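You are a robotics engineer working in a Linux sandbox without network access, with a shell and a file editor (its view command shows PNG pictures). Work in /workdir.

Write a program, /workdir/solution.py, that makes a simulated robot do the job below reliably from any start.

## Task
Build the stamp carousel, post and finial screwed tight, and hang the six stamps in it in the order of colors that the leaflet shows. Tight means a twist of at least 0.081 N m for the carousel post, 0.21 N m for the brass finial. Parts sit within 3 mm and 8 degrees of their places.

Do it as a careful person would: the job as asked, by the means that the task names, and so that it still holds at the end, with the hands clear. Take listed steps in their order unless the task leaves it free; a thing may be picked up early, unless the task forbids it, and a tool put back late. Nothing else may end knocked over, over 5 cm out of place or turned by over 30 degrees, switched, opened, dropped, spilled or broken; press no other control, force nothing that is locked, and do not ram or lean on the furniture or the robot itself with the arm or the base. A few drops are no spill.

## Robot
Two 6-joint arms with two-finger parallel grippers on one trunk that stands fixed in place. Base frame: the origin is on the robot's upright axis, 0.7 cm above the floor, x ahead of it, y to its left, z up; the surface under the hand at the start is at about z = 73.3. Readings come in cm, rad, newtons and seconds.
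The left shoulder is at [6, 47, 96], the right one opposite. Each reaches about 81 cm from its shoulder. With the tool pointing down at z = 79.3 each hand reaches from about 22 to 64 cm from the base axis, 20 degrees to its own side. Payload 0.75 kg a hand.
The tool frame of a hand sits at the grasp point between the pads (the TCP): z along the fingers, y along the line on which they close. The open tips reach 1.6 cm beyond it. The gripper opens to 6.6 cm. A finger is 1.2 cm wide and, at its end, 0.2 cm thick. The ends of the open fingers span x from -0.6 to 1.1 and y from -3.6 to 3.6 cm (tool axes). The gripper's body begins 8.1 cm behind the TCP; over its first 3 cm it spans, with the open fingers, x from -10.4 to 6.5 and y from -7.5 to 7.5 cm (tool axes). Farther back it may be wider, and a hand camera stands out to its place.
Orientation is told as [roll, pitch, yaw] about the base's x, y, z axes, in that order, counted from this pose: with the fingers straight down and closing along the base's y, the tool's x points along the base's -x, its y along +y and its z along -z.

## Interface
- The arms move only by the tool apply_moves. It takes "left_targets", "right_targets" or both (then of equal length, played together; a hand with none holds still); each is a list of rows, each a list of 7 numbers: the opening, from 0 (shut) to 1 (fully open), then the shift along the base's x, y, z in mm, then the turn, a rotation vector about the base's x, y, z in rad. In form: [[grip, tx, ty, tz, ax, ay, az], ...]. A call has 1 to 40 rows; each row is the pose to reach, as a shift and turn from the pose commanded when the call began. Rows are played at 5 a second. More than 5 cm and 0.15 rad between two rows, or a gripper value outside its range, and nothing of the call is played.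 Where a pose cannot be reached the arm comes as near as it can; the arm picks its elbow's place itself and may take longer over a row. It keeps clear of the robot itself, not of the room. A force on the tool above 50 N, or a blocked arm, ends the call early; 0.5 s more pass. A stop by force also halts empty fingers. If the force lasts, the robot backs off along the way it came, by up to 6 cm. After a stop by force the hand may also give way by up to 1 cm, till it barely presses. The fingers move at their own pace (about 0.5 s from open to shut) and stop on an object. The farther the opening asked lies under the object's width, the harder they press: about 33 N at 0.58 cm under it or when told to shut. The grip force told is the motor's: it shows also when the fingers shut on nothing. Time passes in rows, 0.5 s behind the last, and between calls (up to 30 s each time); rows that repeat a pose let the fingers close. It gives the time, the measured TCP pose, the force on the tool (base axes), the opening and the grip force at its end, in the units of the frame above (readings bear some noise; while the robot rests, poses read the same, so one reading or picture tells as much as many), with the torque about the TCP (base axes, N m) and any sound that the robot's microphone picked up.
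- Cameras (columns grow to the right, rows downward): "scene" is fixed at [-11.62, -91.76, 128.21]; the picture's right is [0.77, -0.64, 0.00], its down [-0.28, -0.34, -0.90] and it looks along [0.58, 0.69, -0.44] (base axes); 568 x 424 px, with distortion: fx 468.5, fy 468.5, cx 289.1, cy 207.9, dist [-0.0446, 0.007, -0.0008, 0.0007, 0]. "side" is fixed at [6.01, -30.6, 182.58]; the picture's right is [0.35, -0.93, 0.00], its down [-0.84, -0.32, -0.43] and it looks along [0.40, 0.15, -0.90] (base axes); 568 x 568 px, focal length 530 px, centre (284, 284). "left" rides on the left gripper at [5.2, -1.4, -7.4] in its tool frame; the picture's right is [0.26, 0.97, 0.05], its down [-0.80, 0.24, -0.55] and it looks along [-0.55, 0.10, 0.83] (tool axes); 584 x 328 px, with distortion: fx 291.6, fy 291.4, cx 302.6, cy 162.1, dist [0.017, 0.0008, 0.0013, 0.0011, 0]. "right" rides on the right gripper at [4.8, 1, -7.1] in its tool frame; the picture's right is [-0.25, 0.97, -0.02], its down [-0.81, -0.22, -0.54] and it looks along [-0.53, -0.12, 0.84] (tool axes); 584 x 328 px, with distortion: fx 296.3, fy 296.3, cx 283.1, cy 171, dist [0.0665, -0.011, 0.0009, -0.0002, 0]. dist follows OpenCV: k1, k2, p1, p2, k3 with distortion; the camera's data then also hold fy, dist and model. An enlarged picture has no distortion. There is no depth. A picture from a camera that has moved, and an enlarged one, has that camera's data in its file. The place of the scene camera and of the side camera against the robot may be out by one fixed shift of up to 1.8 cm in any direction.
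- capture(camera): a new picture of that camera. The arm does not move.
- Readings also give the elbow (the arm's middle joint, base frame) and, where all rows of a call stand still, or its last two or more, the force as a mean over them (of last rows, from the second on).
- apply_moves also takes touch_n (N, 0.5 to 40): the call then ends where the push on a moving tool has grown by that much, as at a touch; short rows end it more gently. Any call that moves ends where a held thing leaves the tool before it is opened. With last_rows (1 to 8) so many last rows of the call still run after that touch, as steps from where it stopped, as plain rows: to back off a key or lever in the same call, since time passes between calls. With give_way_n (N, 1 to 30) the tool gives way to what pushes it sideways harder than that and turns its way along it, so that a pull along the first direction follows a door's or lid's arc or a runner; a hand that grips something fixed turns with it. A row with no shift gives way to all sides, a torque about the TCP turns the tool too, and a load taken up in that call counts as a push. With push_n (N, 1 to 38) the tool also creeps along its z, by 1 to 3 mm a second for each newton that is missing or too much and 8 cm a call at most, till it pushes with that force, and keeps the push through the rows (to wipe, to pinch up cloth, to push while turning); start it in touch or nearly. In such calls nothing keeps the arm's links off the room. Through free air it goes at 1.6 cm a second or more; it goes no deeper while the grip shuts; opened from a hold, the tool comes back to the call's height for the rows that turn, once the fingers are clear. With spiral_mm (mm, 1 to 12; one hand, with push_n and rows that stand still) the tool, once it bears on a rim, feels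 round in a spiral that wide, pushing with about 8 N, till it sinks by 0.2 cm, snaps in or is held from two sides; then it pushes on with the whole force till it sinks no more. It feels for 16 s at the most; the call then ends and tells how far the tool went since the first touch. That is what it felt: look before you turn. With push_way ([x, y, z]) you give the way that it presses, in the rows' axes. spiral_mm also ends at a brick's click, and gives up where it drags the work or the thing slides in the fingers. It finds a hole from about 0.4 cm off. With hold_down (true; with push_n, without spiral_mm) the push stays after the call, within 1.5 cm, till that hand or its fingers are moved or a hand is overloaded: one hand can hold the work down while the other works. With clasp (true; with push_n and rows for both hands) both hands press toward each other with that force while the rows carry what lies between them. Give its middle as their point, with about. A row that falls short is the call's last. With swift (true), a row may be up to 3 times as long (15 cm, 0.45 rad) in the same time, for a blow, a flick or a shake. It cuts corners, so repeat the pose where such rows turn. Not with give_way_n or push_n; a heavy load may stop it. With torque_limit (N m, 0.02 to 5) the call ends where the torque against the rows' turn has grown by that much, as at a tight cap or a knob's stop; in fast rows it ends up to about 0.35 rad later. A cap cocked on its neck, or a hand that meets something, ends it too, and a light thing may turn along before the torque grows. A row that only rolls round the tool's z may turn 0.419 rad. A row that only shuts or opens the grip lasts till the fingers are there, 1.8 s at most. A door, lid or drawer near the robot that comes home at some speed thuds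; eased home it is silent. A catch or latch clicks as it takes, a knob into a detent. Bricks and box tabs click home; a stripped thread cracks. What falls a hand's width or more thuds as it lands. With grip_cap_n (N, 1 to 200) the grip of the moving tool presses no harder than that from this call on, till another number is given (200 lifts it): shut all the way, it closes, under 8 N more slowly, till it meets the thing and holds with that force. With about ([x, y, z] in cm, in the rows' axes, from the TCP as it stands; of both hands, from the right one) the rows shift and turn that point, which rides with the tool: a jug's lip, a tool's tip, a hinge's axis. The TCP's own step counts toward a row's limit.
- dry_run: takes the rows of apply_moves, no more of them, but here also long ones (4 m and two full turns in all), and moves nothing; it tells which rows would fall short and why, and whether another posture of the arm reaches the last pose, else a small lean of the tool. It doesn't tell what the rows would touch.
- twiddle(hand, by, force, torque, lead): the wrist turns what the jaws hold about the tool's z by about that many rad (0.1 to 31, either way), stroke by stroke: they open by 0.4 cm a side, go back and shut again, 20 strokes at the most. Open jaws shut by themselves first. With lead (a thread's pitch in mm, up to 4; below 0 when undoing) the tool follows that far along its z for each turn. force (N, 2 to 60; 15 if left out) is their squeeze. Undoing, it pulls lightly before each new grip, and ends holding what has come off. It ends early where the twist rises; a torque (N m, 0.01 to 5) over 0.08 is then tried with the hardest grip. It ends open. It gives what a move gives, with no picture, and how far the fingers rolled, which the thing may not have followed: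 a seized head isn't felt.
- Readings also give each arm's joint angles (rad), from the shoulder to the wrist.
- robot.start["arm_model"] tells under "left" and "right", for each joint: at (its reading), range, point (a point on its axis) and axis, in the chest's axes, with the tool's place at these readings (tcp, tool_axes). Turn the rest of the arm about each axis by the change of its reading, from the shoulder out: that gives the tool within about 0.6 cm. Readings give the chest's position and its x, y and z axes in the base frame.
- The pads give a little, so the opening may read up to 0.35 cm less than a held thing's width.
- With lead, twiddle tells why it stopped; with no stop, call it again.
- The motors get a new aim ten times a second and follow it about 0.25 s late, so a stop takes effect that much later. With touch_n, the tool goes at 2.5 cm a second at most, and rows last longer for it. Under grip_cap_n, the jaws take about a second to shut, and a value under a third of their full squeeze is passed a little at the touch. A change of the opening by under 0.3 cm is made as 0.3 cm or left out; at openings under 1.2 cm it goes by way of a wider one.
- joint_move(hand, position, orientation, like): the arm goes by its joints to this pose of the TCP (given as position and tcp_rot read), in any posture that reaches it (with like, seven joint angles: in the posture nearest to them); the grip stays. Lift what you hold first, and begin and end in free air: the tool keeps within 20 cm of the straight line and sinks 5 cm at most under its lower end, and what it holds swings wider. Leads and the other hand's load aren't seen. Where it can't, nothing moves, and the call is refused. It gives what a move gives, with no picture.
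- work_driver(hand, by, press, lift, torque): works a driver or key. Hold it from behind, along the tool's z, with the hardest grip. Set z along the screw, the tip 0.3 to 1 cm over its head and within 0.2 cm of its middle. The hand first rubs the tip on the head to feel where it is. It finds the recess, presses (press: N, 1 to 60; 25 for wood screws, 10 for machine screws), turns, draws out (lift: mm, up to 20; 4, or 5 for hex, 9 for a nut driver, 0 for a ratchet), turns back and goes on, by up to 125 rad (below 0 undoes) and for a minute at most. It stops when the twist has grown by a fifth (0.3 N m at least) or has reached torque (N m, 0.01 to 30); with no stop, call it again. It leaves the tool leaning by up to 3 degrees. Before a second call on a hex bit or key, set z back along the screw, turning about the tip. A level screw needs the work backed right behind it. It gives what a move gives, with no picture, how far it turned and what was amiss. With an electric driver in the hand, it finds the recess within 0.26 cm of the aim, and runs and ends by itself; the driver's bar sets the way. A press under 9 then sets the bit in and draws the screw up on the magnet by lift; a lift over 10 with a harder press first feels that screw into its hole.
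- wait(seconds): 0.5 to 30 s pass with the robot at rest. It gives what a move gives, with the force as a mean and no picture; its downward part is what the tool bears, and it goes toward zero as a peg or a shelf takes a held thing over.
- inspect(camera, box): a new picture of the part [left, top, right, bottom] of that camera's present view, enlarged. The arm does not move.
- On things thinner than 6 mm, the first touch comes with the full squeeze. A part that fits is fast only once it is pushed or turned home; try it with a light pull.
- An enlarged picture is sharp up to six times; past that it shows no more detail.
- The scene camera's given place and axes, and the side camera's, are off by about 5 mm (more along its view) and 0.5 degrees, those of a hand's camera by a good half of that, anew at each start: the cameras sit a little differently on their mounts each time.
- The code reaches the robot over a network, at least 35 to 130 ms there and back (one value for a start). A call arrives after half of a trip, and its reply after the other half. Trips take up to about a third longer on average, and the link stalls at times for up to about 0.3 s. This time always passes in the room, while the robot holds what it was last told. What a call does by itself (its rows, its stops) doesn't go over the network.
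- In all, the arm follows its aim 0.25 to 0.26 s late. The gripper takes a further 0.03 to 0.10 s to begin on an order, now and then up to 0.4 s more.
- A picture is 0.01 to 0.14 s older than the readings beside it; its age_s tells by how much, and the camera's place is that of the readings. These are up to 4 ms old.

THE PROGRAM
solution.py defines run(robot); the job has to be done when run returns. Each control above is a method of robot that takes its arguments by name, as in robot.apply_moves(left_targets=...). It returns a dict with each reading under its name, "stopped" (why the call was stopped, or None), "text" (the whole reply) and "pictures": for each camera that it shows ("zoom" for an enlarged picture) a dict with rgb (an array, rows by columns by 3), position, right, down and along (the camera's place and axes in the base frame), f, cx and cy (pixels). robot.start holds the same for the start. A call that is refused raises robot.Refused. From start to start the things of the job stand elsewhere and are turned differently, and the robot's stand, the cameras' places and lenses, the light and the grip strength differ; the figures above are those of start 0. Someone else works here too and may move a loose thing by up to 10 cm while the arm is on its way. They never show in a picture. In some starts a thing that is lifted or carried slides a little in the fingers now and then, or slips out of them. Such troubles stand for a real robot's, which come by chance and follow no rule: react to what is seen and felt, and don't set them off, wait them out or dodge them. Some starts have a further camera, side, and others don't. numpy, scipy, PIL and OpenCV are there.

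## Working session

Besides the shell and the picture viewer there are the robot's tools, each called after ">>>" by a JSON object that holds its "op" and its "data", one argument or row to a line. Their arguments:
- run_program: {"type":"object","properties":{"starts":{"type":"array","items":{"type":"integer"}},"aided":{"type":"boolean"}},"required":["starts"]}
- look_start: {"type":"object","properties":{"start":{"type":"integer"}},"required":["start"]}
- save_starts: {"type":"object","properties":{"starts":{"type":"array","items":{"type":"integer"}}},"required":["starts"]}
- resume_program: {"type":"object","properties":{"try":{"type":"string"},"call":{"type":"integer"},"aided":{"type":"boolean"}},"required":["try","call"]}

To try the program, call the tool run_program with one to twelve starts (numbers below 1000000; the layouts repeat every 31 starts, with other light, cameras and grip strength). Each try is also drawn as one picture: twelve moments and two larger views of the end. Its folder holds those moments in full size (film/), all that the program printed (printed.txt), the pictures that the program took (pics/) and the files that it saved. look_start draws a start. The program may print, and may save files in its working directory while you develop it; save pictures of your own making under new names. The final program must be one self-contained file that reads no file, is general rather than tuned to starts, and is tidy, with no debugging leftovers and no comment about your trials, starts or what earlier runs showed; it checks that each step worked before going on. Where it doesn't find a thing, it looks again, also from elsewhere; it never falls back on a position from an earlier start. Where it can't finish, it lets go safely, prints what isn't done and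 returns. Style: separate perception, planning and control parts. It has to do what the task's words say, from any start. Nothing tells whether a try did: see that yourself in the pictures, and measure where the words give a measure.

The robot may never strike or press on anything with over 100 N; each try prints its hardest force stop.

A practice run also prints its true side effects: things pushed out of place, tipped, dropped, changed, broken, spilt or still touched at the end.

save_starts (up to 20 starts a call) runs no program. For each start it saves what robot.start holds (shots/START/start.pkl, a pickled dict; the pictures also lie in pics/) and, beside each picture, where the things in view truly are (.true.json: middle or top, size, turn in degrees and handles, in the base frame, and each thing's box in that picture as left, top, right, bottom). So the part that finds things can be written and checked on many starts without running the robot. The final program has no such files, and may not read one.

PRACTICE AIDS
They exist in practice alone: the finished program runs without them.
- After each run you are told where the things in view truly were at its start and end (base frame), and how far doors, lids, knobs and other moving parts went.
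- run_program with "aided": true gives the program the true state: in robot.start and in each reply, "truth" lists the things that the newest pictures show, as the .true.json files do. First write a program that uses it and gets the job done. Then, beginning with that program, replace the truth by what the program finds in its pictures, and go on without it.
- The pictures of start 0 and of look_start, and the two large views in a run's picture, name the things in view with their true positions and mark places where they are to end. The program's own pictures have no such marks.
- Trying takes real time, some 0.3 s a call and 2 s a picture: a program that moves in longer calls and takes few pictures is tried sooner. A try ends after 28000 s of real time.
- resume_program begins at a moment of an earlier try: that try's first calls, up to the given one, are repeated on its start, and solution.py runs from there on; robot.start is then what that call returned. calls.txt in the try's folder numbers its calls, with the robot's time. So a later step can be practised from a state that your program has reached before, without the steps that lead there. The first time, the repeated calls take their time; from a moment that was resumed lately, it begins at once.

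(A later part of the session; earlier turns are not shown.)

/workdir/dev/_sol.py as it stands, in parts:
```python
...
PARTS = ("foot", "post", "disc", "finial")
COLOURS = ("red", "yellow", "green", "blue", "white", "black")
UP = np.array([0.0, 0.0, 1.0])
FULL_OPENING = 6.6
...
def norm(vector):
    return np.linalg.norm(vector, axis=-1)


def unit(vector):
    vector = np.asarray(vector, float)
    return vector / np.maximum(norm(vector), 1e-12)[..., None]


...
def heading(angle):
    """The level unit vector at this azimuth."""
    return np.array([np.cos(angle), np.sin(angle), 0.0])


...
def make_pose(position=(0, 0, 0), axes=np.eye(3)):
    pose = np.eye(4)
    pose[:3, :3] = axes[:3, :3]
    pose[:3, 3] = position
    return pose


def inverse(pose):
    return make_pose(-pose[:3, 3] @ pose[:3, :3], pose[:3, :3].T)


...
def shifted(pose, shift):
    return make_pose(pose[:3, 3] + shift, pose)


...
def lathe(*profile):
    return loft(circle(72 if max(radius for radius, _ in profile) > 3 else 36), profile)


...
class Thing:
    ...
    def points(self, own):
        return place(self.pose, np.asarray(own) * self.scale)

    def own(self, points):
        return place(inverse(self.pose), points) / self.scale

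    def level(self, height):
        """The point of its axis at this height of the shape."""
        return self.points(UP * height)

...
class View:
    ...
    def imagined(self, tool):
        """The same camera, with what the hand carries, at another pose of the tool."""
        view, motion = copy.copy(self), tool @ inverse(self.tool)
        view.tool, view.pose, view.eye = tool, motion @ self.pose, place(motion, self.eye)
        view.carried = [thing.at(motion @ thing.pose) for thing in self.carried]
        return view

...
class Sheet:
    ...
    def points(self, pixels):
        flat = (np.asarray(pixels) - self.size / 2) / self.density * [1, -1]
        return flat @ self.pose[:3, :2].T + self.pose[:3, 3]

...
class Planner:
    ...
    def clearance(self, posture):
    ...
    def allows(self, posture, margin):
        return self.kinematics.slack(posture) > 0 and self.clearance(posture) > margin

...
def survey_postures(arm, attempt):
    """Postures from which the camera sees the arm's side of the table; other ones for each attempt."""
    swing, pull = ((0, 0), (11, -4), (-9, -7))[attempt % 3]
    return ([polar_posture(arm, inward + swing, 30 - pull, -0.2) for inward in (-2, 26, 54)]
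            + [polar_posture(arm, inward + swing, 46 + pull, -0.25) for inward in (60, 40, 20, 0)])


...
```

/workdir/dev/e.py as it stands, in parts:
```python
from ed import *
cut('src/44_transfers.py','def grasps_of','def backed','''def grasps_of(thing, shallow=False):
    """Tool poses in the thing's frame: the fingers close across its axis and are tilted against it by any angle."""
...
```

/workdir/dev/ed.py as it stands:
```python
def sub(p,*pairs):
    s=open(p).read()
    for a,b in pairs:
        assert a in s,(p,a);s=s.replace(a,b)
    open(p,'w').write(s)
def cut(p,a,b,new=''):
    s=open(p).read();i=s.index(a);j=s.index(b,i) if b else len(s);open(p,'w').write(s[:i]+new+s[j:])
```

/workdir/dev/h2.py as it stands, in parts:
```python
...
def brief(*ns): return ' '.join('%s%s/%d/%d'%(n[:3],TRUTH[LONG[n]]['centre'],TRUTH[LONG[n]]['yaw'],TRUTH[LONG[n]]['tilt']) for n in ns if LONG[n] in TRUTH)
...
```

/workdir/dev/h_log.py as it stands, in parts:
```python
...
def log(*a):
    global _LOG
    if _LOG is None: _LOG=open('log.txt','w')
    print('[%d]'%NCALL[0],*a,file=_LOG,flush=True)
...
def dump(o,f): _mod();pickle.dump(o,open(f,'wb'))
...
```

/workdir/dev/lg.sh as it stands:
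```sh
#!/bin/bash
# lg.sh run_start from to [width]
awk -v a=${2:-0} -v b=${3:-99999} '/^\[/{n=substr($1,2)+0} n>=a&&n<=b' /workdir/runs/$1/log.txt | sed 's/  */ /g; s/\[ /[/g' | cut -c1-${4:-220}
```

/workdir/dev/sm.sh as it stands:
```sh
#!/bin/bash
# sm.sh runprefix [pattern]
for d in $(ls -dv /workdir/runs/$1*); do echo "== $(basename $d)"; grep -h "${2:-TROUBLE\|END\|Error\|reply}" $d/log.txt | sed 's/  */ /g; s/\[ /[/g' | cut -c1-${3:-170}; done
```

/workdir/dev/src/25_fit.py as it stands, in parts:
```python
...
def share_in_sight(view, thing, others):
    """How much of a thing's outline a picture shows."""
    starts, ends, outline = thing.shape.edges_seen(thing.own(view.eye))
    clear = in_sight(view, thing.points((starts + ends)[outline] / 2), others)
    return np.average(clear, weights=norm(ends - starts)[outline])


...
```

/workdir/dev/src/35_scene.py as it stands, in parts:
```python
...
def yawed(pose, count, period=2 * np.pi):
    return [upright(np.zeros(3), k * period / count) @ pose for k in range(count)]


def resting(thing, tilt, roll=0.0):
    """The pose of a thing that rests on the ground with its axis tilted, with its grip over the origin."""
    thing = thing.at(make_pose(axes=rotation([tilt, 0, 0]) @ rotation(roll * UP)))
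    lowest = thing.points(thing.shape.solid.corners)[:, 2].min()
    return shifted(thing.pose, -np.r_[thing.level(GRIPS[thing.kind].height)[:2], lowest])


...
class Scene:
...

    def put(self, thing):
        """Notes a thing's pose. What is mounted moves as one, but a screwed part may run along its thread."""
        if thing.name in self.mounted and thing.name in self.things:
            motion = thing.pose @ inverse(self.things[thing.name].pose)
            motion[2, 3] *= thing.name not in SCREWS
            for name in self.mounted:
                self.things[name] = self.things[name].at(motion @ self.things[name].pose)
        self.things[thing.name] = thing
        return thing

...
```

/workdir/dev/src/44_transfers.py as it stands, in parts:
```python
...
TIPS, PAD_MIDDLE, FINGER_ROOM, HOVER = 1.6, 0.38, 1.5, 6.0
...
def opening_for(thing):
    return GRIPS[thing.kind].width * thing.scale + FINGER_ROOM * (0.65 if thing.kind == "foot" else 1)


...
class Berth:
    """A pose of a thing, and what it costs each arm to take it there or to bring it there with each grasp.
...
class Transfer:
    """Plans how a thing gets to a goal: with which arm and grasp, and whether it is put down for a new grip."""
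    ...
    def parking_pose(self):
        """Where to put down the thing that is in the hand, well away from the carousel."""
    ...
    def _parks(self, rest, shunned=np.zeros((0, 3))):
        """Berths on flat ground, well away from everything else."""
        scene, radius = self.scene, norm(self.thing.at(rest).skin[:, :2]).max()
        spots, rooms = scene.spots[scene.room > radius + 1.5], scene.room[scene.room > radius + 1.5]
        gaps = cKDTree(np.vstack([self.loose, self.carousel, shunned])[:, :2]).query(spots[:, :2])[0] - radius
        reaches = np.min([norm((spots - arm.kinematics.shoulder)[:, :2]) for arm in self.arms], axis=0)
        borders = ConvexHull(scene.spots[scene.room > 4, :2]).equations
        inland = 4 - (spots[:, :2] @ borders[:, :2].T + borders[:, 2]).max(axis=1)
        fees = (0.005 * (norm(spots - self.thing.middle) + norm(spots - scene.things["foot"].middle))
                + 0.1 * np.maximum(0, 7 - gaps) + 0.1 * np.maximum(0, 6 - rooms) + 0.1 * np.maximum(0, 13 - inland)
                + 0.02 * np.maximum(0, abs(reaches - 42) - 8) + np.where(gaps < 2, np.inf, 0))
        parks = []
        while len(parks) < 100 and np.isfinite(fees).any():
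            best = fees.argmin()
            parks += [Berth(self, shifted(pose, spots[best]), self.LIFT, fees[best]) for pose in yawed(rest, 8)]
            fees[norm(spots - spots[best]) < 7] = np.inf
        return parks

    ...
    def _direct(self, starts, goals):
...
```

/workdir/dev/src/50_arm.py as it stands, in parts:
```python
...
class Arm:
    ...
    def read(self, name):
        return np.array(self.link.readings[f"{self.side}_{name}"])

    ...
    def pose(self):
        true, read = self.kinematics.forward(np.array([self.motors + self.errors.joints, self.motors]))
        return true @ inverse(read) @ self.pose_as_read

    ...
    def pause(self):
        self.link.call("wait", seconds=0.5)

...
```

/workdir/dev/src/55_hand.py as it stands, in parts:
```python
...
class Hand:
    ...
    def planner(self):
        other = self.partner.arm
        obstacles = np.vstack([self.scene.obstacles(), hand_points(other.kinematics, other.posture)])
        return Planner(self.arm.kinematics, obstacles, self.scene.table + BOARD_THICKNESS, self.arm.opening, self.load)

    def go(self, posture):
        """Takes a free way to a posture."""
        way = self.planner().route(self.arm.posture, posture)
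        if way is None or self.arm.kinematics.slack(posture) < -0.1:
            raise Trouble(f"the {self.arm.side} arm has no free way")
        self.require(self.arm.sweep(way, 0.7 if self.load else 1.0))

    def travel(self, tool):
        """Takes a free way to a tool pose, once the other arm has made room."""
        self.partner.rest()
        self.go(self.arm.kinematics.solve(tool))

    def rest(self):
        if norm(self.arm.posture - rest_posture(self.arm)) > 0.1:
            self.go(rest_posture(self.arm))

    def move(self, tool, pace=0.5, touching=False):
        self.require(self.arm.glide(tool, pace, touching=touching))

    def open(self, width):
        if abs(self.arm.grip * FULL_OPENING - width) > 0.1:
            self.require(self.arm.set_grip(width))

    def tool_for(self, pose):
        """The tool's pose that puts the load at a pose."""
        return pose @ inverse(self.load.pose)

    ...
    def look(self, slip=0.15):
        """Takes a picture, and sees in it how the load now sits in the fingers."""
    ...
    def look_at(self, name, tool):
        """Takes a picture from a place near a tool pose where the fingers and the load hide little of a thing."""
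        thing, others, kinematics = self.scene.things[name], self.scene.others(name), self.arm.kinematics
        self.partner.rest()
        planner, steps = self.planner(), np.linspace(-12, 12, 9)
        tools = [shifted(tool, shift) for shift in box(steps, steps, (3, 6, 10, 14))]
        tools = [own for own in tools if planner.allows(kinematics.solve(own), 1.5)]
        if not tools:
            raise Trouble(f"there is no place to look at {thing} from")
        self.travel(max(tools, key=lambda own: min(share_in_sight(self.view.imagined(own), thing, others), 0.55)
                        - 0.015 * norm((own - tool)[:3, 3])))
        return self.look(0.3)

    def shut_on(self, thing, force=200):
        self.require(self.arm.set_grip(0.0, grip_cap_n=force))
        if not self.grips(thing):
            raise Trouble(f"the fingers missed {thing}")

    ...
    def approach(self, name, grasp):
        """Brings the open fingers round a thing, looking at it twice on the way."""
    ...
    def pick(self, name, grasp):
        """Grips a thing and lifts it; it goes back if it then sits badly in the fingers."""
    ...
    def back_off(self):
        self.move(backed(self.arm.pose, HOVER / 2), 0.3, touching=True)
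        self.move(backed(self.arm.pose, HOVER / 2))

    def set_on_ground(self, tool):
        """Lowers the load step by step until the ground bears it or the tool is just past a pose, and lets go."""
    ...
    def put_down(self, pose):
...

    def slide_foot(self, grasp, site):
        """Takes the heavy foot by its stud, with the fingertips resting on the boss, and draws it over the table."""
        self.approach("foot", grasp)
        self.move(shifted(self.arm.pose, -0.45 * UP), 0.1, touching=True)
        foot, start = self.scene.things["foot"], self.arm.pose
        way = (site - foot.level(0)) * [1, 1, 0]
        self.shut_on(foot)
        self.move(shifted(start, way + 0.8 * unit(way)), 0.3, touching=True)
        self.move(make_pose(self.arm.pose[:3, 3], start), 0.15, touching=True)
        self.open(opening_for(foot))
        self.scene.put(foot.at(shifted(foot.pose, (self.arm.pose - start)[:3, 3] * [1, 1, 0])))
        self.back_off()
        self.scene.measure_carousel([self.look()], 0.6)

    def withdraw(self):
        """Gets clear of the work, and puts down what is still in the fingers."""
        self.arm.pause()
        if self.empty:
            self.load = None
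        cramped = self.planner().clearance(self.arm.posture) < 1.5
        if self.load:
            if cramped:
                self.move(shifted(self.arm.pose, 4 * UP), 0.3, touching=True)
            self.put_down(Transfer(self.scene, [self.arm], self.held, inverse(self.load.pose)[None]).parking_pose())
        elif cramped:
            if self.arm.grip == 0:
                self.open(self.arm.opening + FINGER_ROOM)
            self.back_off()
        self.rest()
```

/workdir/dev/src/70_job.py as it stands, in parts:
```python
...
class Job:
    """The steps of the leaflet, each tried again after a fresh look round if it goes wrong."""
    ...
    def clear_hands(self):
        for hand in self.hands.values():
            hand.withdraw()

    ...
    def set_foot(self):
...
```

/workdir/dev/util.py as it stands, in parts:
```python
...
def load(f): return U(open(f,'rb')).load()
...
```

```bash
cd /workdir/dev && ./lg.sh 031_start12 113 128 170 | grep -v "settle\|reply"; ./lg.sh 031_start12 190 204 170 | grep  "move\|shut"; for s in 8 10 12 7; do echo == $s; grep -h "accept\|SURVEY\|^ *post p\|^ *foot p" ../runs/031_start$s/log.txt | sed 's/  */ /g; s/\[ /[/g' | grep -v "stamp\|disc\|finial" | cut -c1-120 | sed -n '6,16p'; done; grep -B8 "ValueError" ../runs/031_start10/log.txt | cut -c1-150
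```

```text
[113] STEP screw the post tight cpu 20
[115] go right [0.59 0.41 1.72 0.06 0.92 0.16] [-0.8 -0.9 2.2]
[117] fit q0.77 s0.6 foot p[42.56 -20.76 75.21] lean[0. 0.] yaw-0 s0.918 d [-0.4 0.7 -0.7] vsT [3 2 5] Tyaw 20 tilt 0
[118] move err [-0.1 -0.6 1.3] right p[42.68 -21.05 82.26] lean[2.9 4.99] F[3.2 0.8 5.7] M[-0.21 0.27 0.03] w1.70 g0
[119] move err [-1.7 -0.9 -0.5] right p[42.67 -20.82 79.1 ] lean[2.47 4.9 ] F[-5.3 -3. 4.2] M[-0.12 0.31 -0.02] w1.70 g0
[121] fit q0.77 s1.0 foot p[42.56 -20.76 75.16] lean[0. 0.] yaw-0 s0.918 d [-0.1 -0. -0.5] vsT [3 2 5] Tyaw 20 tilt 0
[124] move err [1.1 0.9 4.4] right p[42.94 -20.69 79.06] lean[3.37 5.13] F[-2. -1.9 10.1] M[0. -0.13 -0.04] w1.72 g0
[125] shut -0.07 right p[42.95 -20.7 79.06] lean[3.35 5.13] F[-0.4 -0.3 11.5] M[-0.24 0.27 0. ] w0.66 g31
[126] TROUBLE the right arm stopped: stopped in row 14 (right hand): the force on the tool passed its limit at 50 N (the readings are from after the stop); the commanded 
[190] move err [-8. 9.3 0.8] right p[40.7 -11.48 79.09] lean[2.28 5.74] F[8.8 17.5 -4. ] M[-0.25 0.1 -0.16] w0.68 g31
[192] move err [-1.5 -0.4 -2.5] right p[40.81 -12.24 81.82] lean[2.15 5.23] F[-1.4 -1.6 -9.7] M[0.12 -0.3 0. ] w1.66 g0
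[193] move err [-1. 1.2 -0.1] right p[40.6 -12.39 84.79] lean[2.21 5.25] F[-2.1 -1.1 -8.3] M[0.26 -0.15 -0.03] w1.66 g0
[199] move err [0.2 -0.5 -0.3] right p[40.39 -11.97 82.1 ] lean[2.88 4.89] F[1.7 1. 5.2] M[-0.25 0.18 0.02] w1.66 g0
[200] move err [-1.5 -0.2 -0.2] right p[40.37 -11.68 79.13] lean[2.45 4.93] F[-8.9 -9.2 5.1] M[-0.24 0.26 0.02] w1.66 g0
[204] move err [0.1 0. 3.6] right p[40.48 -11.72 79.02] lean[2.92 4.8 ] F[-11. -10.9 8. ] M[0.08 -0.11 -0.12] w1.66 g0
== 8
[222] accept 1 foot [0.67 0.23 0.03 0.01]
[222] accept 0 post [0.33 0.23 0.11]
[222] SURVEY missing ['post'] table 75.0 s 0.9226400357100796 
 foot p[46.87 -20.06 75. ] lean[0. 0.] yaw-2 s0.923 vsT [1 1 2] Tyaw 93 tilt 2 
[266] accept 1 foot [0.7 0.7 0.29 0.11]
[266] accept 1 post [0.52 0.47 0.46 0.45 0.43 0.4 0.4 0.4 0.38]
[266] SURVEY missing [] table 75.0 s 0.9226400357100796 
 foot p[46.86 -20.08 74.99] lean[0. 0.] yaw-0 s0.923 vsT [1 1 2] Tyaw 93 tilt 2 
 post p[46.9 -19.99 77.5 ] lean[1.05 2.18] yaw-0 s0.923 vsT [1 1 0] Tyaw -95 tilt 2 
[312] accept 1 foot [0.71 0.7 0.26 0.04]
[312] accept 1 post [0.46 0.45 0.44 0.44 0.4 0.38 0.38 0.37 0.37]
== 10
[197] accept 1 foot [0.74 0.73 0.26 0.03]
[197] accept 1 post [0.42 0.38 0.36 0.33 0.32 0.32 0.32 0.31 0.3 ]
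[197] SURVEY missing [] table 74.7 s 0.9161793244992014 
 foot p[36.11 -6.5 74.67] lean[0. 0.] yaw-2 s0.916 vsT [-1 3 1] Tyaw -10 tilt 0 
 post p[36.18 -6.48 77.19] lean[-0.18 -0.19] yaw-0 s0.916 vsT [0 3 1] Tyaw -71 tilt 0 
[243] accept 1 foot [0.73 0.73 0.24 0. ]
[243] accept 1 post [0.39 0.37 0.36 0.36 0.35 0.33 0.33 0.33 0.33]
[243] SURVEY missing [] table 74.7 s 0.9161793244992014 
 foot p[36.09 -6.5 74.72] lean[0. 0.] yaw-3 s0.916 vsT [-1 3 1] Tyaw -10 tilt 0 
 post p[36.14 -6.5 77.2 ] lean[0.02 -0.16] yaw0 s0.916 vsT [-1 3 1] Tyaw -71 tilt 0 
[289] accept 1 foot [0.71 0.7 0.23 0.12]
== 12
[177] accept 1 foot [0.83 0.22 0.14 0.03]
[177] accept 1 post [0.48 0.25 0.2 ]
[177] SURVEY missing [] table 75.3 s 0.9184649799280581 
 foot p[42.57 -17.25 75.25] lean[0. 0.] yaw0 s0.918 vsT [3 3 6] Tyaw 18 tilt 0 
 post p[40.63 -38.63 75.66] lean[0. 0.] yaw0 s0.918 vsT [4 2 4] Tyaw -49 tilt 0 
[280] accept 1 foot [0.8 0.8 0.27 0.1 ]
[280] accept 1 post [0.45 0.4 0.4 0.38 0.36 0.36 0.35 0.34 0.34]
 foot p[38.44 -9.7 75.23] lean[0. 0.] yaw18 s0.918 vsT [2 2 6] Tyaw 17 tilt 0 
 post p[38.47 -9.72 77.81] lean[-0.41 -0.02] yaw-0 s0.918 vsT [2 2 3] Tyaw 121 tilt 0
[324] accept 1 foot [0.81 0.81 0.32 0.09]
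[324] accept 1 post [0.41 0.41 0.4 0.4 0.39 0.39 0.38 0.38 0.36]
== 7
[197] accept 1 foot [0.81 0.8 0.2 0.01]
[197] accept 1 post [0.45 0.45 0.45 0.36 0.36 0.36 0.35 0.33 0.32]
[197] SURVEY missing [] table 74.8 s 0.9751588843215748 
 foot p[31.29 -5.29 74.76] lean[0. 0.] yaw17 s0.975 vsT [1 1 1] Tyaw 90 tilt 0 
 post p[25.24 9.26 75.27] lean[57.27 -1.59] yaw88 s0.975 vsT [197 129 575] Tyaw 102 tilt 149 
[284] accept 1 foot [0.76 0.76 0.21 0.06]
[284] accept 1 post [0.46 0.46 0.44 0.44 0.38 0.36 0.35 0.34 0.33]
 foot p[30.58 -0.12 74.75] lean[0. 0.] yaw2 s0.975 vsT [1 1 1] Tyaw 87 tilt 0 
 post p[18.59 -25.96 74.43] lean[0.65 57.19] yaw179 s0.975 vsT [69 -159 563] Tyaw 102 tilt 149
[328] accept 1 foot [0.78 0.78 0.23 0.08]
[328] accept 1 post [0.43 0.43 0.38 0.38 0.37 0.37 0.37 0.37 0.34]
    self._find_stamps(search, thorough, [name for name in loose if name in COLOURS])
    ~~~~~~~~~~~~~~~~~^^^^^^^^^^^^^^^^^^^^^^^^^^^^^^^^^^^^^^^^^^^^^^^^^^^^^^^^^^^^^^^
  File "solution.py", line 1083, in _find_stamps
    for name, own in zip(name_colours(seen, colours), found):
                         ~~~~~~~~~~~~^^^^^^^^^^^^^^^
  File "solution.py", line 789, in name_colours
    return [names[k] for k in linear_sum_assignment(misfits)[1]]
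                              ~~~~~~~~~~~~~~~~~~~~~^^^^^^^^^
ValueError: matrix contains invalid numeric entries
```

```bash
cd /workdir/dev && ./lg.sh 031_start8 150 176 170 | grep "move\|go\|TROUBLE\|bear" ; cat > /workdir/solution.py <<'EOF'
import numpy as np
def run(robot):
    for k in range(12):
        r=robot.apply_moves(right_targets=[[0,-1*j,4.5*j,0,0,0,0] for j in (1,2)])
        c=robot.capture(camera='scene')
        t=[t for t in c['truth'] if 'foot' in t['name']]
        print(r['right_position'],r['right_ft_force'],r['right_gripper_width'],t and (t[0]['centre'],t[0]['tilt']),r['stopped'] and 'STOP')
EOF
```

```text
[152] move err [-0.2 -0.5 0.3] right p[32.83 -5.88 87.5 ] lean[0.05 -0.1 ] F[2.5 4.4 5.6] M[-0.44 0.17 0.04] w1.57 g33
[157] TROUBLE the held thing left the tool
[160] move err [-1.8 -3.4 -14.6] right p[32.64 -6.14 90.05] lean[-1.08 -1.5 ] F[-0.6 -1.1 -19.4] M[0.3 -0.35 0.08] w1.57 g33
[161] go right [0.58 0.56 1.32 0.02 1.27 0.07] [-2.7 -1.9 -9.5]
[164] move err [1.5 2.7 12.8] right p[47.37 -19.54 87.62] lean[0.51 0.89] F[5.2 4.2 22.3] M[-0.46 0.66 -0.02] w1.57 g33
[172] move err [1.7 1.5 6.9] right p[47.28 -19.59 85.91] lean[0.64 1.02] F[1.3 0.2 -1.3] M[-0.18 0.3 -0.06] w1.57 g32
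[173] bear 0 moved [0. 0. 0.] right p[47.28 -19.59 85.91] lean[0.64 1.02] F[0.5 -2.1 -1.7] M[-0.21 0.28 -0.03] w1.57 g32
[175] move err [-1.6 0.7 -1.4] right p[47.08 -19.56 88.77] lean[0.91 1.1 ] F[-3.4 -2.7 -9.1] M[0.28 -0.35 0.06] w3.16 g0
[176] move err [-0.9 0.6 -0.5] right p[46.95 -19.56 91.72] lean[0.87 1.15] F[-2.8 -2.7 -8.3] M[0.26 -0.36 0.04] w3.16 g0
```

>>> {"op": "resume_program", "data": {
  "try": "031_start12",
  "call": 125,
  "aided": true
}}

```text
start 12: the program ran to its end; ended at 253 s after 24 calls; force stops 1, the hardest at 50 N; side effects: sc foot is still touched; picture: runs/032_start12/film.png
truly, at the start (base frame, cm): carousel foot middle [42.3, -21.0, 76.1], turned 20.0 degrees; stamp holder disc middle [53.0, -41.9, 76.0], turned 160.0 degrees; red office stamp middle [43.0, 29.9, 77.8], turned -155.0 degrees; yellow office stamp middle [50.9, 12.0, 78.4], turned 138.0 degrees; green office stamp middle [31.2, 11.7, 77.8], turned -30.0 degrees; blue office stamp middle [60.2, 16.1, 77.8], turned -87.0 degrees; white office stamp middle [59.5, 7.3, 77.8], turned -39.0 degrees; black office stamp middle [31.4, 3.0, 77.8], turned 112.0 degrees; carousel post middle [40.2, -38.8, 81.1], turned -49.0 degrees; brass finial middle [44.0, -53.2, 76.1], turned -47.0 degrees; stamp board middle [46.2, 14.9, 75.0], turned -94.0 degrees; carousel board middle [45.2, -46.7, 75.4], turned -95.0 degrees; carousel leaflet middle [75.3, -11.1, 88.0], turned -84.0 degrees
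truly, at the end (base frame, cm): carousel foot middle [41.3, -15.1, 76.1], turned 17.0 degrees; stamp holder disc middle [53.0, -41.9, 76.0], turned 160.0 degrees; red office stamp middle [43.0, 29.9, 77.8], turned -155.0 degrees; yellow office stamp middle [50.9, 12.0, 78.4], turned 138.0 degrees; green office stamp middle [31.2, 11.7, 77.8], turned -30.0 degrees; blue office stamp middle [60.2, 16.1, 77.8], turned -87.0 degrees; white office stamp middle [59.5, 7.3, 77.8], turned -39.0 degrees; black office stamp middle [31.4, 3.0, 77.8], turned 112.0 degrees; carousel post middle [40.2, -38.8, 81.1], turned -49.0 degrees; brass finial middle [44.0, -53.2, 76.1], turned -47.0 degrees; stamp board middle [46.2, 14.9, 75.0], turned -94.0 degrees; carousel board middle [45.2, -46.7, 75.4], turned -95.0 degrees; carousel leaflet middle [75.3, -11.1, 88.0], turned -84.0 degrees
[42.77, -21.49, 78.67] [-14.0, -17.0, 13.8] 0.66 ([42.3, -21.1, 76.1], 0) None
[42.77, -21.47, 78.66] [-16.7, -23.8, 17.2] 0.66 ([42.3, -21.1, 76.1], 0) None
[42.78, -21.45, 78.64] [-20.0, -35.4, 23.8] 0.68 ([42.3, -21.1, 76.1], 0) None
[42.77, -21.48, 78.63] [8.1, 5.6, 4.2] 0.68 ([42.3, -21.1, 76.1], 0) STOP
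[42.76, -21.48, 78.63] [-5.3, -10.2, 5.1] 0.66 ([42.3, -21.1, 76.1], 0) None
[42.64, -20.84, 78.62] [-10.9, -13.4, -1.0] 0.68 ([42.1, -20.4, 76.1], 0) None
[42.47, -19.86, 78.6] [-12.6, -16.5, 3.7] 0.68 ([42.0, -19.4, 76.1], 0) None
[42.34, -18.99, 78.59] [-11.9, -16.6, 0.9] 0.68 ([41.8, -18.6, 76.1], 0) None
[42.17, -18.17, 78.59] [-11.0, -16.5, 2.1] 0.68 ([41.7, -17.7, 76.1], 0) None
[42.02, -17.29, 78.58] [-10.9, -17.3, 1.2] 0.68 ([41.5, -16.8, 76.1], 0) None
[41.91, -16.49, 78.6] [-11.7, -19.5, 3.1] 0.68 ([41.4, -15.9, 76.1], 0) None
[41.77, -15.51, 78.6] [-11.2, -17.5, 1.7] 0.68 ([41.3, -15.1, 76.1], 0) None
```

```bash
cd /workdir/dev && cat > e1.py <<'EOF'
from ed import *
p='src/55_hand.py'
cut(p,"    def slide_foot","        self.open(opening_for(foot))\n        self.scene.put",'''    def slide_foot(self, grasp, site):
        """Takes the heavy foot by its stud, just over the boss, and draws it along; eases it where it sticks."""
        self.approach("foot", grasp)
        self.move(shifted(self.arm.pose, -0.45 * UP), 0.1, touching=True)
        foot, start = self.scene.things["foot"], shifted(self.arm.pose, 0.06 * UP)
        way, lift = (site - foot.level(0)) * [1, 1, 0], 0.0
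        self.move(start, 0.1, touching=True)
        self.shut_on(foot)
        for length in np.linspace(0, norm(way) + 0.8, 2 + int(norm(way) / 1.5))[1:]:
            goal = shifted(start, length * unit(way) + lift * UP)
            self.move(goal, 0.3, touching=True)
            lag = norm((goal - self.arm.pose)[:2, 3])
            lift += 0.3 * (lag > 2.2)
            if lag > 4.5:
                break
        self.move(make_pose(self.arm.pose[:3, 3], start), 0.15, touching=True)
''')
cut(p,"    def withdraw",None,'''    def withdraw(self):
        """Gets clear of the work, and puts down what is still in the fingers unless that is fast."""
        self.arm.pause()
        if self.empty:
            self.load = None
        here = self.arm.pose
        if self.load and self.planner().clearance(self.arm.posture) < 1.5:
            self.move(shifted(here, 1.5 * UP), 0.2, touching=True)
            if self.arm.pose[2, 3] < here[2, 3] + 0.7:
                self.set_on_ground(here)
            else:
                self.move(shifted(here, 4 * UP), 0.3, touching=True)
        if self.load:
            self.put_down(Transfer(self.scene, [self.arm], self.held, inverse(self.load.pose)[None]).parking_pose())
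        elif self.planner().clearance(self.arm.posture) < 1.5:
            if self.arm.grip == 0:
                self.open(self.arm.opening + FINGER_ROOM)
            self.back_off()
        self.rest()


''')
sub(p,('''        self.travel(max(tools, key=lambda own: min(share_in_sight(self.view.imagined(own), thing, others), 0.55)
                        - 0.015 * norm((own - tool)[:3, 3])))''','''        self.travel(max(tools, key=lambda own: min(share_in_sight(self.view.imagined(own), thing, others), 0.55)
                        - 0.015 * norm((own - tool)[:3, 3]) - 0.02 * bool(self.load) * self.scene.peril(own[:3, 3])))'''))
p='src/44_transfers.py'
sub(p,('''        borders = ConvexHull(scene.spots[scene.room > 4, :2]).equations
        inland = 4 - (spots[:, :2] @ borders[:, :2].T + borders[:, 2]).max(axis=1)
''',''),("+ 0.1 * np.maximum(0, 13 - inland)","+ 0.1 * scene.peril(spots)"))
p='src/35_scene.py'
sub(p,('''    def put(self, thing):''','''    def peril(self, points):
        """By how much points are nearer to the table's edge than is safe for a thing that may fall."""
        borders = ConvexHull(self.spots[self.room > 4, :2]).equations
        return np.maximum(0, 9 + (points[..., :2] @ borders[:, :2].T + borders[:, 2]).max(axis=-1))

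    def put(self, thing):'''))
EOF
python3 e1.py && cat > h_mess.py <<'EOF'

# practice only: scatter the things, then take survey pictures
import re
_dice=np.random.default_rng(int(re.search(r'start(\d+)',os.getcwd()).group(1)))
def _scatter(job):
    sc=job.scene;first=[v for v in VIEWS[-14:]];job.set_foot();foot=sc.things['foot'].level(0)
    for k,n in enumerate(['post','finial']+list(_dice.permutation(COLOURS)[:3])):
        try:
            t=sc.things[n];T=Transfer(sc,job.arms,t)
            if k<2:
                parks=T._parks(np.eye(4),sc.things['foot'].points(lathe((10,0))[0]));spot=max([p.pose[:3,3] for p in parks[:48]],key=lambda s:s[0])
            else: spot=foot+(5.2,6.5,9)[k-2]*heading(_dice.uniform(-.3,.3)+(2,.2,1.1)[k-2])
            tilt=(.5,_dice.choice([1.2,1.6,2.2]),.05,.3,.5)[k];h=(1.5,4,6,6,6)[k]
            poses=[shifted(p,spot+h*UP) for p in yawed(resting(t,tilt,_dice.uniform(0,3)),12)]
            hop=T._direct([Berth(T,t.pose,T.LIFT)],[Berth(T,p,[]) for p in poses]);hand=job.hands[hop.side]
            hand.pick(n,hop.grasp);hand.travel(hand.tool_for(hop.goal));hand.load=None;hand.open(6);hand.move(shifted(hand.arm.pose,6*UP));hand.rest()
        except Exception as e: log('scatter failed',n,repr(e));job.clear_hands()
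    views=[]
    for turn in range(2):
        for hand in job.hands.values():
            hand.open(FULL_OPENING)
            for q in survey_postures(hand.arm,turn):
                if hand.planner().allows(q,2.5): hand.go(q);views.append(hand.look())
            hand.rest()
    log('MESS',brief(*PARTS,*COLOURS));dump((job,first,views,TRUTH),'mess.pkl');job.arms[0].pause();dump((job,TRUTH),'ck_%d.pkl'%NCALL[0]);job.steps[1:]=[]
Job.screw_on=lambda self,name:_scatter(self)
EOF
./build.sh h_log.py h2.py h_mess.py; python3 - <<'EOF'
import re,glob,collections,numpy as np
Q=collections.defaultdict(list)
for f in glob.glob('/workdir/runs/0[23][0-9]_*/log.txt'):
    if int(f.split('/')[3][:3])<24 or '031' in f: continue
    L=open(f).read().split('\n');best={}
    for l in L:
        m=re.match(r'\[(\d+)\]\s+fit q([\d.]+) s([\d.]+) (\w+) ',l)
        if m: k=(m[1],m[4]);best[k]=max(best.get(k,0),float(m[2]))
    for (n,name),q in best.items(): Q[name].append(q)
for k,v in Q.items(): print(k,len(v),np.sort(v)[:12],np.median(v))
EOF
```

```text
2395 /workdir/solution.py
foot 175 [0.02 0.03 0.03 0.04 0.04 0.05 0.05 0.07 0.08 0.43 0.44 0.5 ] 0.77
post 220 [0.26 0.33 0.45 0.52 0.54 0.54 0.55 0.55 0.55 0.55 0.55 0.56] 0.7
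disc 293 [0.   0.   0.   0.   0.39 0.51 0.56 0.58 0.59 0.59 0.61 0.62] 0.8
finial 139 [0.56 0.59 0.6  0.6  0.61 0.62 0.62 0.62 0.62 0.62 0.63 0.63] 0.71
green 71 [0.53 0.55 0.55 0.56 0.58 0.58 0.58 0.59 0.6  0.6  0.6  0.6 ] 0.67
yellow 110 [0.2  0.54 0.58 0.58 0.58 0.58 0.59 0.59 0.59 0.59 0.6  0.6 ] 0.68
red 69 [0.55 0.59 0.6  0.6  0.6  0.61 0.62 0.62 0.62 0.62 0.64 0.64] 0.73
black 61 [0.52 0.55 0.56 0.57 0.58 0.59 0.59 0.59 0.59 0.61 0.61 0.61] 0.71
white 53 [0.49 0.53 0.54 0.54 0.54 0.55 0.6  0.6  0.61 0.61 0.61 0.61] 0.72
blue 51 [0.53 0.54 0.54 0.55 0.56 0.56 0.58 0.59 0.6  0.6  0.61 0.61] 0.68
```

>>> {"op": "run_program", "data": {
  "starts": [12,13,15,16,20,22],
  "aided": true
}}

```text
start 12: the program ran to its end; ended at 531 s after 319 calls; force stops 0; side effects: none; picture: runs/033_start12/film.png
truly, at the start (base frame, cm): carousel foot middle [42.3, -21.0, 76.1], turned 20.0 degrees; stamp holder disc middle [53.0, -41.9, 76.0], turned 160.0 degrees; red office stamp middle [43.0, 29.9, 77.8], turned -155.0 degrees; yellow office stamp middle [50.9, 12.0, 78.4], turned 138.0 degrees; green office stamp middle [31.2, 11.7, 77.8], turned -30.0 degrees; blue office stamp middle [60.2, 16.1, 77.8], turned -87.0 degrees; white office stamp middle [59.5, 7.3, 77.8], turned -39.0 degrees; black office stamp middle [31.4, 3.0, 77.8], turned 112.0 degrees; carousel post middle [40.2, -38.8, 81.1], turned -49.0 degrees; brass finial middle [44.0, -53.2, 76.1], turned -47.0 degrees; stamp board middle [46.2, 14.9, 75.0], turned -94.0 degrees; carousel board middle [45.2, -46.7, 75.4], turned -95.0 degrees; carousel leaflet middle [75.3, -11.1, 88.0], turned -84.0 degrees
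truly, at the end (base frame, cm): carousel foot middle [38.4, -9.9, 76.1], turned 12.0 degrees; stamp holder disc middle [53.0, -41.9, 76.0], turned 160.0 degrees; red office stamp middle [43.0, 29.9, 77.8], turned -155.0 degrees; yellow office stamp middle [18.9, -9.7, 5.7], turned 8.0 degrees; green office stamp middle [36.2, 1.5, 75.9], turned 111.0 degrees; blue office stamp middle [52.3, -14.6, 75.8], turned -156.0 degrees; white office stamp middle [59.5, 7.3, 77.8], turned -39.0 degrees; black office stamp middle [32.1, 7.4, 77.8], turned 127.0 degrees; carousel post middle [52.1, -29.4, 75.5], turned -61.0 degrees; brass finial middle [59.9, -37.6, 75.6], turned 68.0 degrees; carousel board middle [45.2, -46.7, 75.4], turned -95.0 degrees
left: []

start 13: the program ran to its end; ended at 475 s after 309 calls; force stops 0; side effects: none; picture: runs/033_start13/film.png
truly, at the start (base frame, cm): carousel foot middle [51.8, -6.4, 76.4], turned 20.0 degrees; stamp holder disc middle [55.0, -34.2, 76.2], turned -84.0 degrees; red office stamp middle [34.1, 27.7, 78.1], turned -74.0 degrees; yellow office stamp middle [58.8, 16.3, 78.7], turned 84.0 degrees; green office stamp middle [33.2, 18.7, 78.1], turned -82.0 degrees; blue office stamp middle [53.9, 28.6, 78.7], turned -121.0 degrees; white office stamp middle [34.8, 5.2, 78.1], turned -57.0 degrees; black office stamp middle [61.4, 32.1, 78.1], turned -9.0 degrees; carousel post middle [35.2, -34.9, 81.5], turned -180.0 degrees; brass finial middle [39.1, -49.4, 76.4], turned 122.0 degrees; stamp board middle [51.3, 17.0, 75.2], turned -94.0 degrees
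truly, at the end (base frame, cm): carousel foot middle [43.5, -8.1, 76.4], turned 23.0 degrees; stamp holder disc middle [55.0, -34.2, 76.2], turned -84.0 degrees; red office stamp middle [34.1, 27.7, 78.1], turned -74.0 degrees; yellow office stamp middle [58.8, 16.3, 78.7], turned 84.0 degrees; green office stamp middle [33.2, 18.7, 78.1], turned -82.0 degrees; blue office stamp middle [53.9, 28.6, 78.7], turned -121.0 degrees; white office stamp middle [34.8, 5.2, 78.1], turned -57.0 degrees; black office stamp middle [61.4, 32.1, 78.1], turned -9.0 degrees; carousel post middle [35.2, -34.9, 81.5], turned -180.0 degrees; brass finial middle [39.1, -49.4, 76.4], turned 122.0 degrees; carousel board middle [45.8, -40.5, 75.6], turned -76.0 degrees
Trouble: the fingers missed the foot.
Trouble: the right arm stopped: stopped in row 4 (right hand): the held thing left the tool; the commanded pose is now the measured one.
Trouble: the right arm stopped: stopped in row 4 (right hand): the held thing left the tool; the commanded pose is now the measured one.
  return _methods._mean(a, axis=axis, dtype=dtype,
  ret = um.true_divide(
ERR

start 15: the program ran to its end; ended at 508 s after 319 calls; force stops 0; side effects: sc blue on the floor; picture: runs/033_start15/film.png
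truly, at the start (base frame, cm): carousel foot middle [41.4, 4.0, 74.9], turned 153.0 degrees; stamp holder disc middle [49.9, -42.7, 74.8], turned -33.0 degrees; white office stamp middle [52.6, 33.2, 77.2], turned 150.0 degrees; yellow office stamp middle [34.2, 13.3, 74.6], turned -154.0 degrees; green office stamp middle [25.3, 31.3, 76.7], turned 81.0 degrees; blue office stamp middle [46.5, 40.2, 77.2], turned -165.0 degrees; red office stamp middle [42.6, 29.1, 77.2], turned 33.0 degrees; black office stamp middle [26.2, 24.0, 76.7], turned 53.0 degrees; carousel post middle [37.6, -20.7, 80.2], turned -83.0 degrees; brass finial middle [38.7, -27.5, 75.0], turned 155.0 degrees; stamp board middle [42.6, 30.3, 73.7], turned -85.0 degrees; carousel board middle [44.2, -31.7, 74.2], turned -109.0 degrees; carousel leaflet middle [70.0, -6.2, 86.7], turned -86.0 degrees
truly, at the end (base frame, cm): carousel foot middle [33.6, -5.6, 74.9], turned 156.0 degrees; stamp holder disc middle [50.3, -42.9, 74.8], turned -34.0 degrees; white office stamp middle [38.5, 11.9, 74.6], turned 7.0 degrees; yellow office stamp middle [34.2, 13.3, 74.6], turned -154.0 degrees; green office stamp middle [41.0, -7.9, 74.9], turned 18.0 degrees; blue office stamp middle [12.4, 36.2, 1.1], turned 103.0 degrees; red office stamp middle [42.6, 29.1, 77.2], turned 33.0 degrees; black office stamp middle [26.2, 24.0, 76.7], turned 53.0 degrees; carousel post middle [48.0, -8.1, 74.3], turned -59.0 degrees; brass finial middle [47.6, -11.3, 74.4], turned 44.0 degrees; stamp board middle [42.6, 30.3, 73.7], turned -85.0 degrees; carousel board middle [44.7, -31.8, 74.2], turned -109.0 degrees
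left: []

start 16: the program ran to its end; ended at 671 s after 427 calls; force stops 0; side effects: sc blue was dropped, not set down; picture: runs/033_start16/film.png
truly, at the start (base frame, cm): carousel foot middle [45.4, -11.0, 75.3], turned -33.0 degrees; stamp holder disc middle [49.0, -49.9, 75.1], turned 123.0 degrees; white office stamp middle [41.0, 33.6, 77.6], turned -18.0 degrees; yellow office stamp middle [44.9, 36.1, 77.6], turned -38.0 degrees; green office stamp middle [30.8, 30.4, 77.6], turned -8.0 degrees; blue office stamp middle [57.6, 14.9, 77.0], turned -140.0 degrees; red office stamp middle [41.1, 15.8, 77.6], turned -77.0 degrees; black office stamp middle [57.9, 26.2, 77.0], turned 114.0 degrees; carousel post middle [44.3, -32.7, 80.6], turned -82.0 degrees; brass finial middle [28.2, -44.7, 74.7], turned -61.0 degrees; stamp board middle [40.2, 26.7, 74.0], turned -86.0 degrees; carousel leaflet middle [72.6, -8.9, 87.0], turned -90.0 degrees
truly, at the end (base frame, cm): carousel foot middle [34.1, -6.1, 75.3], turned -31.0 degrees; stamp holder disc middle [49.0, -49.9, 75.1], turned 124.0 degrees; white office stamp middle [41.0, 33.6, 77.6], turned -18.0 degrees; yellow office stamp middle [41.7, 9.2, 75.5], turned -149.0 degrees; green office stamp middle [30.7, 30.4, 77.6], turned -8.0 degrees; blue office stamp middle [44.9, -10.6, 74.9], turned 56.0 degrees; red office stamp middle [28.1, 11.2, 74.9], turned -175.0 degrees; black office stamp middle [57.9, 26.2, 77.0], turned 114.0 degrees; carousel post middle [54.0, -39.5, 75.2], turned -58.0 degrees; brass finial middle [56.2, 8.9, 74.7], turned -21.0 degrees; carousel board middle [48.7, -43.2, 74.5], turned -104.0 degrees; stamp board middle [40.2, 26.7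, 74.0], turned -86.0 degrees
Trouble: the foot is not where it was seen.
left: []

start 20: the program ran to its end; ended at 667 s after 431 calls; force stops 0; side effects: none; picture: runs/033_start20/film.png
truly, at the start (base frame, cm): carousel foot middle [48.4, -8.4, 75.1], turned 50.0 degrees; stamp holder disc middle [56.1, -43.8, 75.0], turned 60.0 degrees; red office stamp middle [40.4, 23.2, 77.6], turned 124.0 degrees; yellow office stamp middle [55.2, 35.6, 77.0], turned 155.0 degrees; green office stamp middle [32.7, 24.1, 77.6], turned -115.0 degrees; blue office stamp middle [48.2, 37.2, 77.0], turned -73.0 degrees; white office stamp middle [52.3, 9.6, 77.0], turned -111.0 degrees; black office stamp middle [26.8, 4.5, 77.0], turned 69.0 degrees; carousel post middle [40.4, -30.0, 80.8], turned -65.0 degrees; brass finial middle [58.7, -31.8, 75.2], turned -115.0 degrees; stamp board middle [40.7, 22.5, 73.8], turned -83.0 degrees; carousel board middle [48.8, -40.0, 74.3], turned -86.0 degrees
truly, at the end (base frame, cm): carousel foot middle [34.6, -7.7, 75.1], turned 43.0 degrees; stamp holder disc middle [56.1, -43.8, 75.0], turned 60.0 degrees; red office stamp middle [33.2, 5.5, 74.7], turned -3.0 degrees; yellow office stamp middle [44.4, -11.8, 74.7], turned -135.0 degrees; green office stamp middle [32.7, 24.1, 77.6], turned -115.0 degrees; blue office stamp middle [48.2, 37.2, 77.0], turned -73.0 degrees; white office stamp middle [53.0, -2.1, 74.7], turned 79.0 degrees; black office stamp middle [26.8, 4.5, 77.0], turned 69.0 degrees; carousel post middle [48.3, -19.5, 74.5], turned -63.0 degrees; brass finial middle [65.3, -41.7, 74.5], turned -110.0 degrees; carousel board middle [48.8, -40.0, 74.3], turned -86.0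 degrees; stamp board middle [40.7, 22.5, 73.8], turned -83.0 degrees
Trouble: the fingers missed the foot.
left: []

start 22: the program ran to its end; ended at 587 s after 377 calls; force stops 0; side effects: sc yellow on the floor; picture: runs/033_start22/film.png
truly, at the start (base frame, cm): carousel foot middle [39.4, -8.9, 74.8], turned -21.0 degrees; stamp holder disc middle [44.8, -29.2, 74.7], turned 71.0 degrees; red office stamp middle [48.5, 20.5, 77.2], turned 174.0 degrees; yellow office stamp middle [44.9, 40.8, 77.2], turned -24.0 degrees; green office stamp middle [47.8, 32.5, 77.2], turned 109.0 degrees; blue office stamp middle [26.6, 17.3, 76.6], turned 30.0 degrees; white office stamp middle [28.9, 30.5, 77.2], turned -99.0 degrees; black office stamp middle [56.7, 30.2, 76.6], turned -41.0 degrees; carousel post middle [33.2, -24.4, 80.1], turned -112.0 degrees; brass finial middle [27.8, -28.0, 74.9], turned 130.0 degrees; stamp board middle [39.9, 31.7, 73.6], turned -94.0 degrees; carousel board middle [40.0, -34.0, 74.1], turned -87.0 degrees; carousel leaflet middle [69.1, -3.4, 86.6], turned -91.0 degrees
truly, at the end (base frame, cm): carousel foot middle [30.9, -5.4, 74.8], turned -24.0 degrees; stamp holder disc middle [44.8, -29.2, 74.7], turned 71.0 degrees; red office stamp middle [48.5, 20.4, 77.2], turned 174.0 degrees; yellow office stamp middle [28.4, 18.5, 0.5], turned -172.0 degrees; green office stamp middle [49.7, -7.2, 75.4], turned -148.0 degrees; blue office stamp middle [26.6, 17.3, 76.6], turned 30.0 degrees; white office stamp middle [28.9, 30.5, 77.2], turned -99.0 degrees; black office stamp middle [38.9, 8.6, 74.5], turned -174.0 degrees; carousel post middle [47.1, -12.0, 74.2], turned -33.0 degrees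; brass finial middle [46.0, -20.2, 74.6], turned -141.0 degrees; carousel board middle [40.0, -34.0, 74.1], turned -87.0 degrees; stamp board middle [39.9, 31.7, 73.6], turned -94.0 degrees
Trouble: the foot is not where it was seen.
left: []
```

```bash
cd /workdir/dev && ./sm.sh 033 "TROUBLE\|Error\|MESS\|scatter" 400
```

```text
== 033_start12
[316] MESS foo[38.4, -9.9, 76.1]/12/0 pos[52.1, -29.4, 75.5]/-61/90 dis[53.0, -41.9, 76.0]/160/0 fin[59.9, -37.6, 75.6]/68/180 red[43.0, 29.9, 77.8]/-155/0 yel[18.9, -9.7, 5.7]/8/87 gre[36.2, 1.5, 75.9]/111/91 blu[52.3, -14.6, 75.8]/-156/87 whi[59.5, 7.3, 77.8]/-39/0 bla[32.1, 7.4, 77.8]/127/0
== 033_start13
[125] TROUBLE the fingers missed the foot
[192] TROUBLE the right arm stopped: stopped in row 4 (right hand): the held thing left the tool; the commanded pose is now the measured one
[261] TROUBLE the right arm stopped: stopped in row 4 (right hand): the held thing left the tool; the commanded pose is now the measured one
ValueError: matrix contains invalid numeric entries
== 033_start15
[316] MESS foo[33.6, -5.6, 74.9]/156/0 pos[48.0, -8.1, 74.3]/-59/90 dis[50.3, -42.9, 74.8]/-34/0 fin[47.6, -11.3, 74.4]/44/0 red[42.6, 29.1, 77.2]/33/0 yel[34.2, 13.3, 74.6]/-154/87 gre[41.0, -7.9, 74.9]/18/96 blu[12.4, 36.2, 1.1]/103/103 whi[38.5, 11.9, 74.6]/7/87 bla[26.2, 24.0, 76.7]/53/0
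== 033_start16
[120] TROUBLE the foot is not where it was seen
[424] MESS foo[34.1, -6.1, 75.3]/-31/0 pos[54.0, -39.5, 75.2]/-58/90 dis[49.0, -49.9, 75.1]/124/0 fin[56.2, 8.9, 74.7]/-21/0 red[28.1, 11.2, 74.9]/-175/87 yel[41.7, 9.2, 75.5]/-149/103 gre[30.7, 30.4, 77.6]/-8/0 blu[44.9, -10.6, 74.9]/56/87 whi[41.0, 33.6, 77.6]/-18/0 bla[57.9, 26.2, 77.0]/114/0
== 033_start20
[171] TROUBLE the fingers missed the foot
[428] MESS foo[34.6, -7.7, 75.1]/43/0 pos[48.3, -19.5, 74.5]/-63/90 dis[56.1, -43.8, 75.0]/60/0 fin[65.3, -41.7, 74.5]/-110/0 red[33.2, 5.5, 74.7]/-3/87 yel[44.4, -11.8, 74.7]/-135/87 gre[32.7, 24.1, 77.6]/-115/0 blu[48.2, 37.2, 77.0]/-73/0 whi[53.0, -2.1, 74.7]/79/87 bla[26.8, 4.5, 77.0]/69/0
== 033_start22
[121] TROUBLE the foot is not where it was seen
[374] MESS foo[30.9, -5.4, 74.8]/-24/0 pos[47.1, -12.0, 74.2]/-33/90 dis[44.8, -29.2, 74.7]/71/0 fin[46.0, -20.2, 74.6]/-141/90 red[48.5, 20.4, 77.2]/174/0 yel[28.4, 18.5, 0.5]/-172/87 gre[49.7, -7.2, 75.4]/-148/67 blu[26.6, 17.3, 76.6]/30/0 whi[28.9, 30.5, 77.2]/-99/0 bla[38.9, 8.6, 74.5]/-174/87
```

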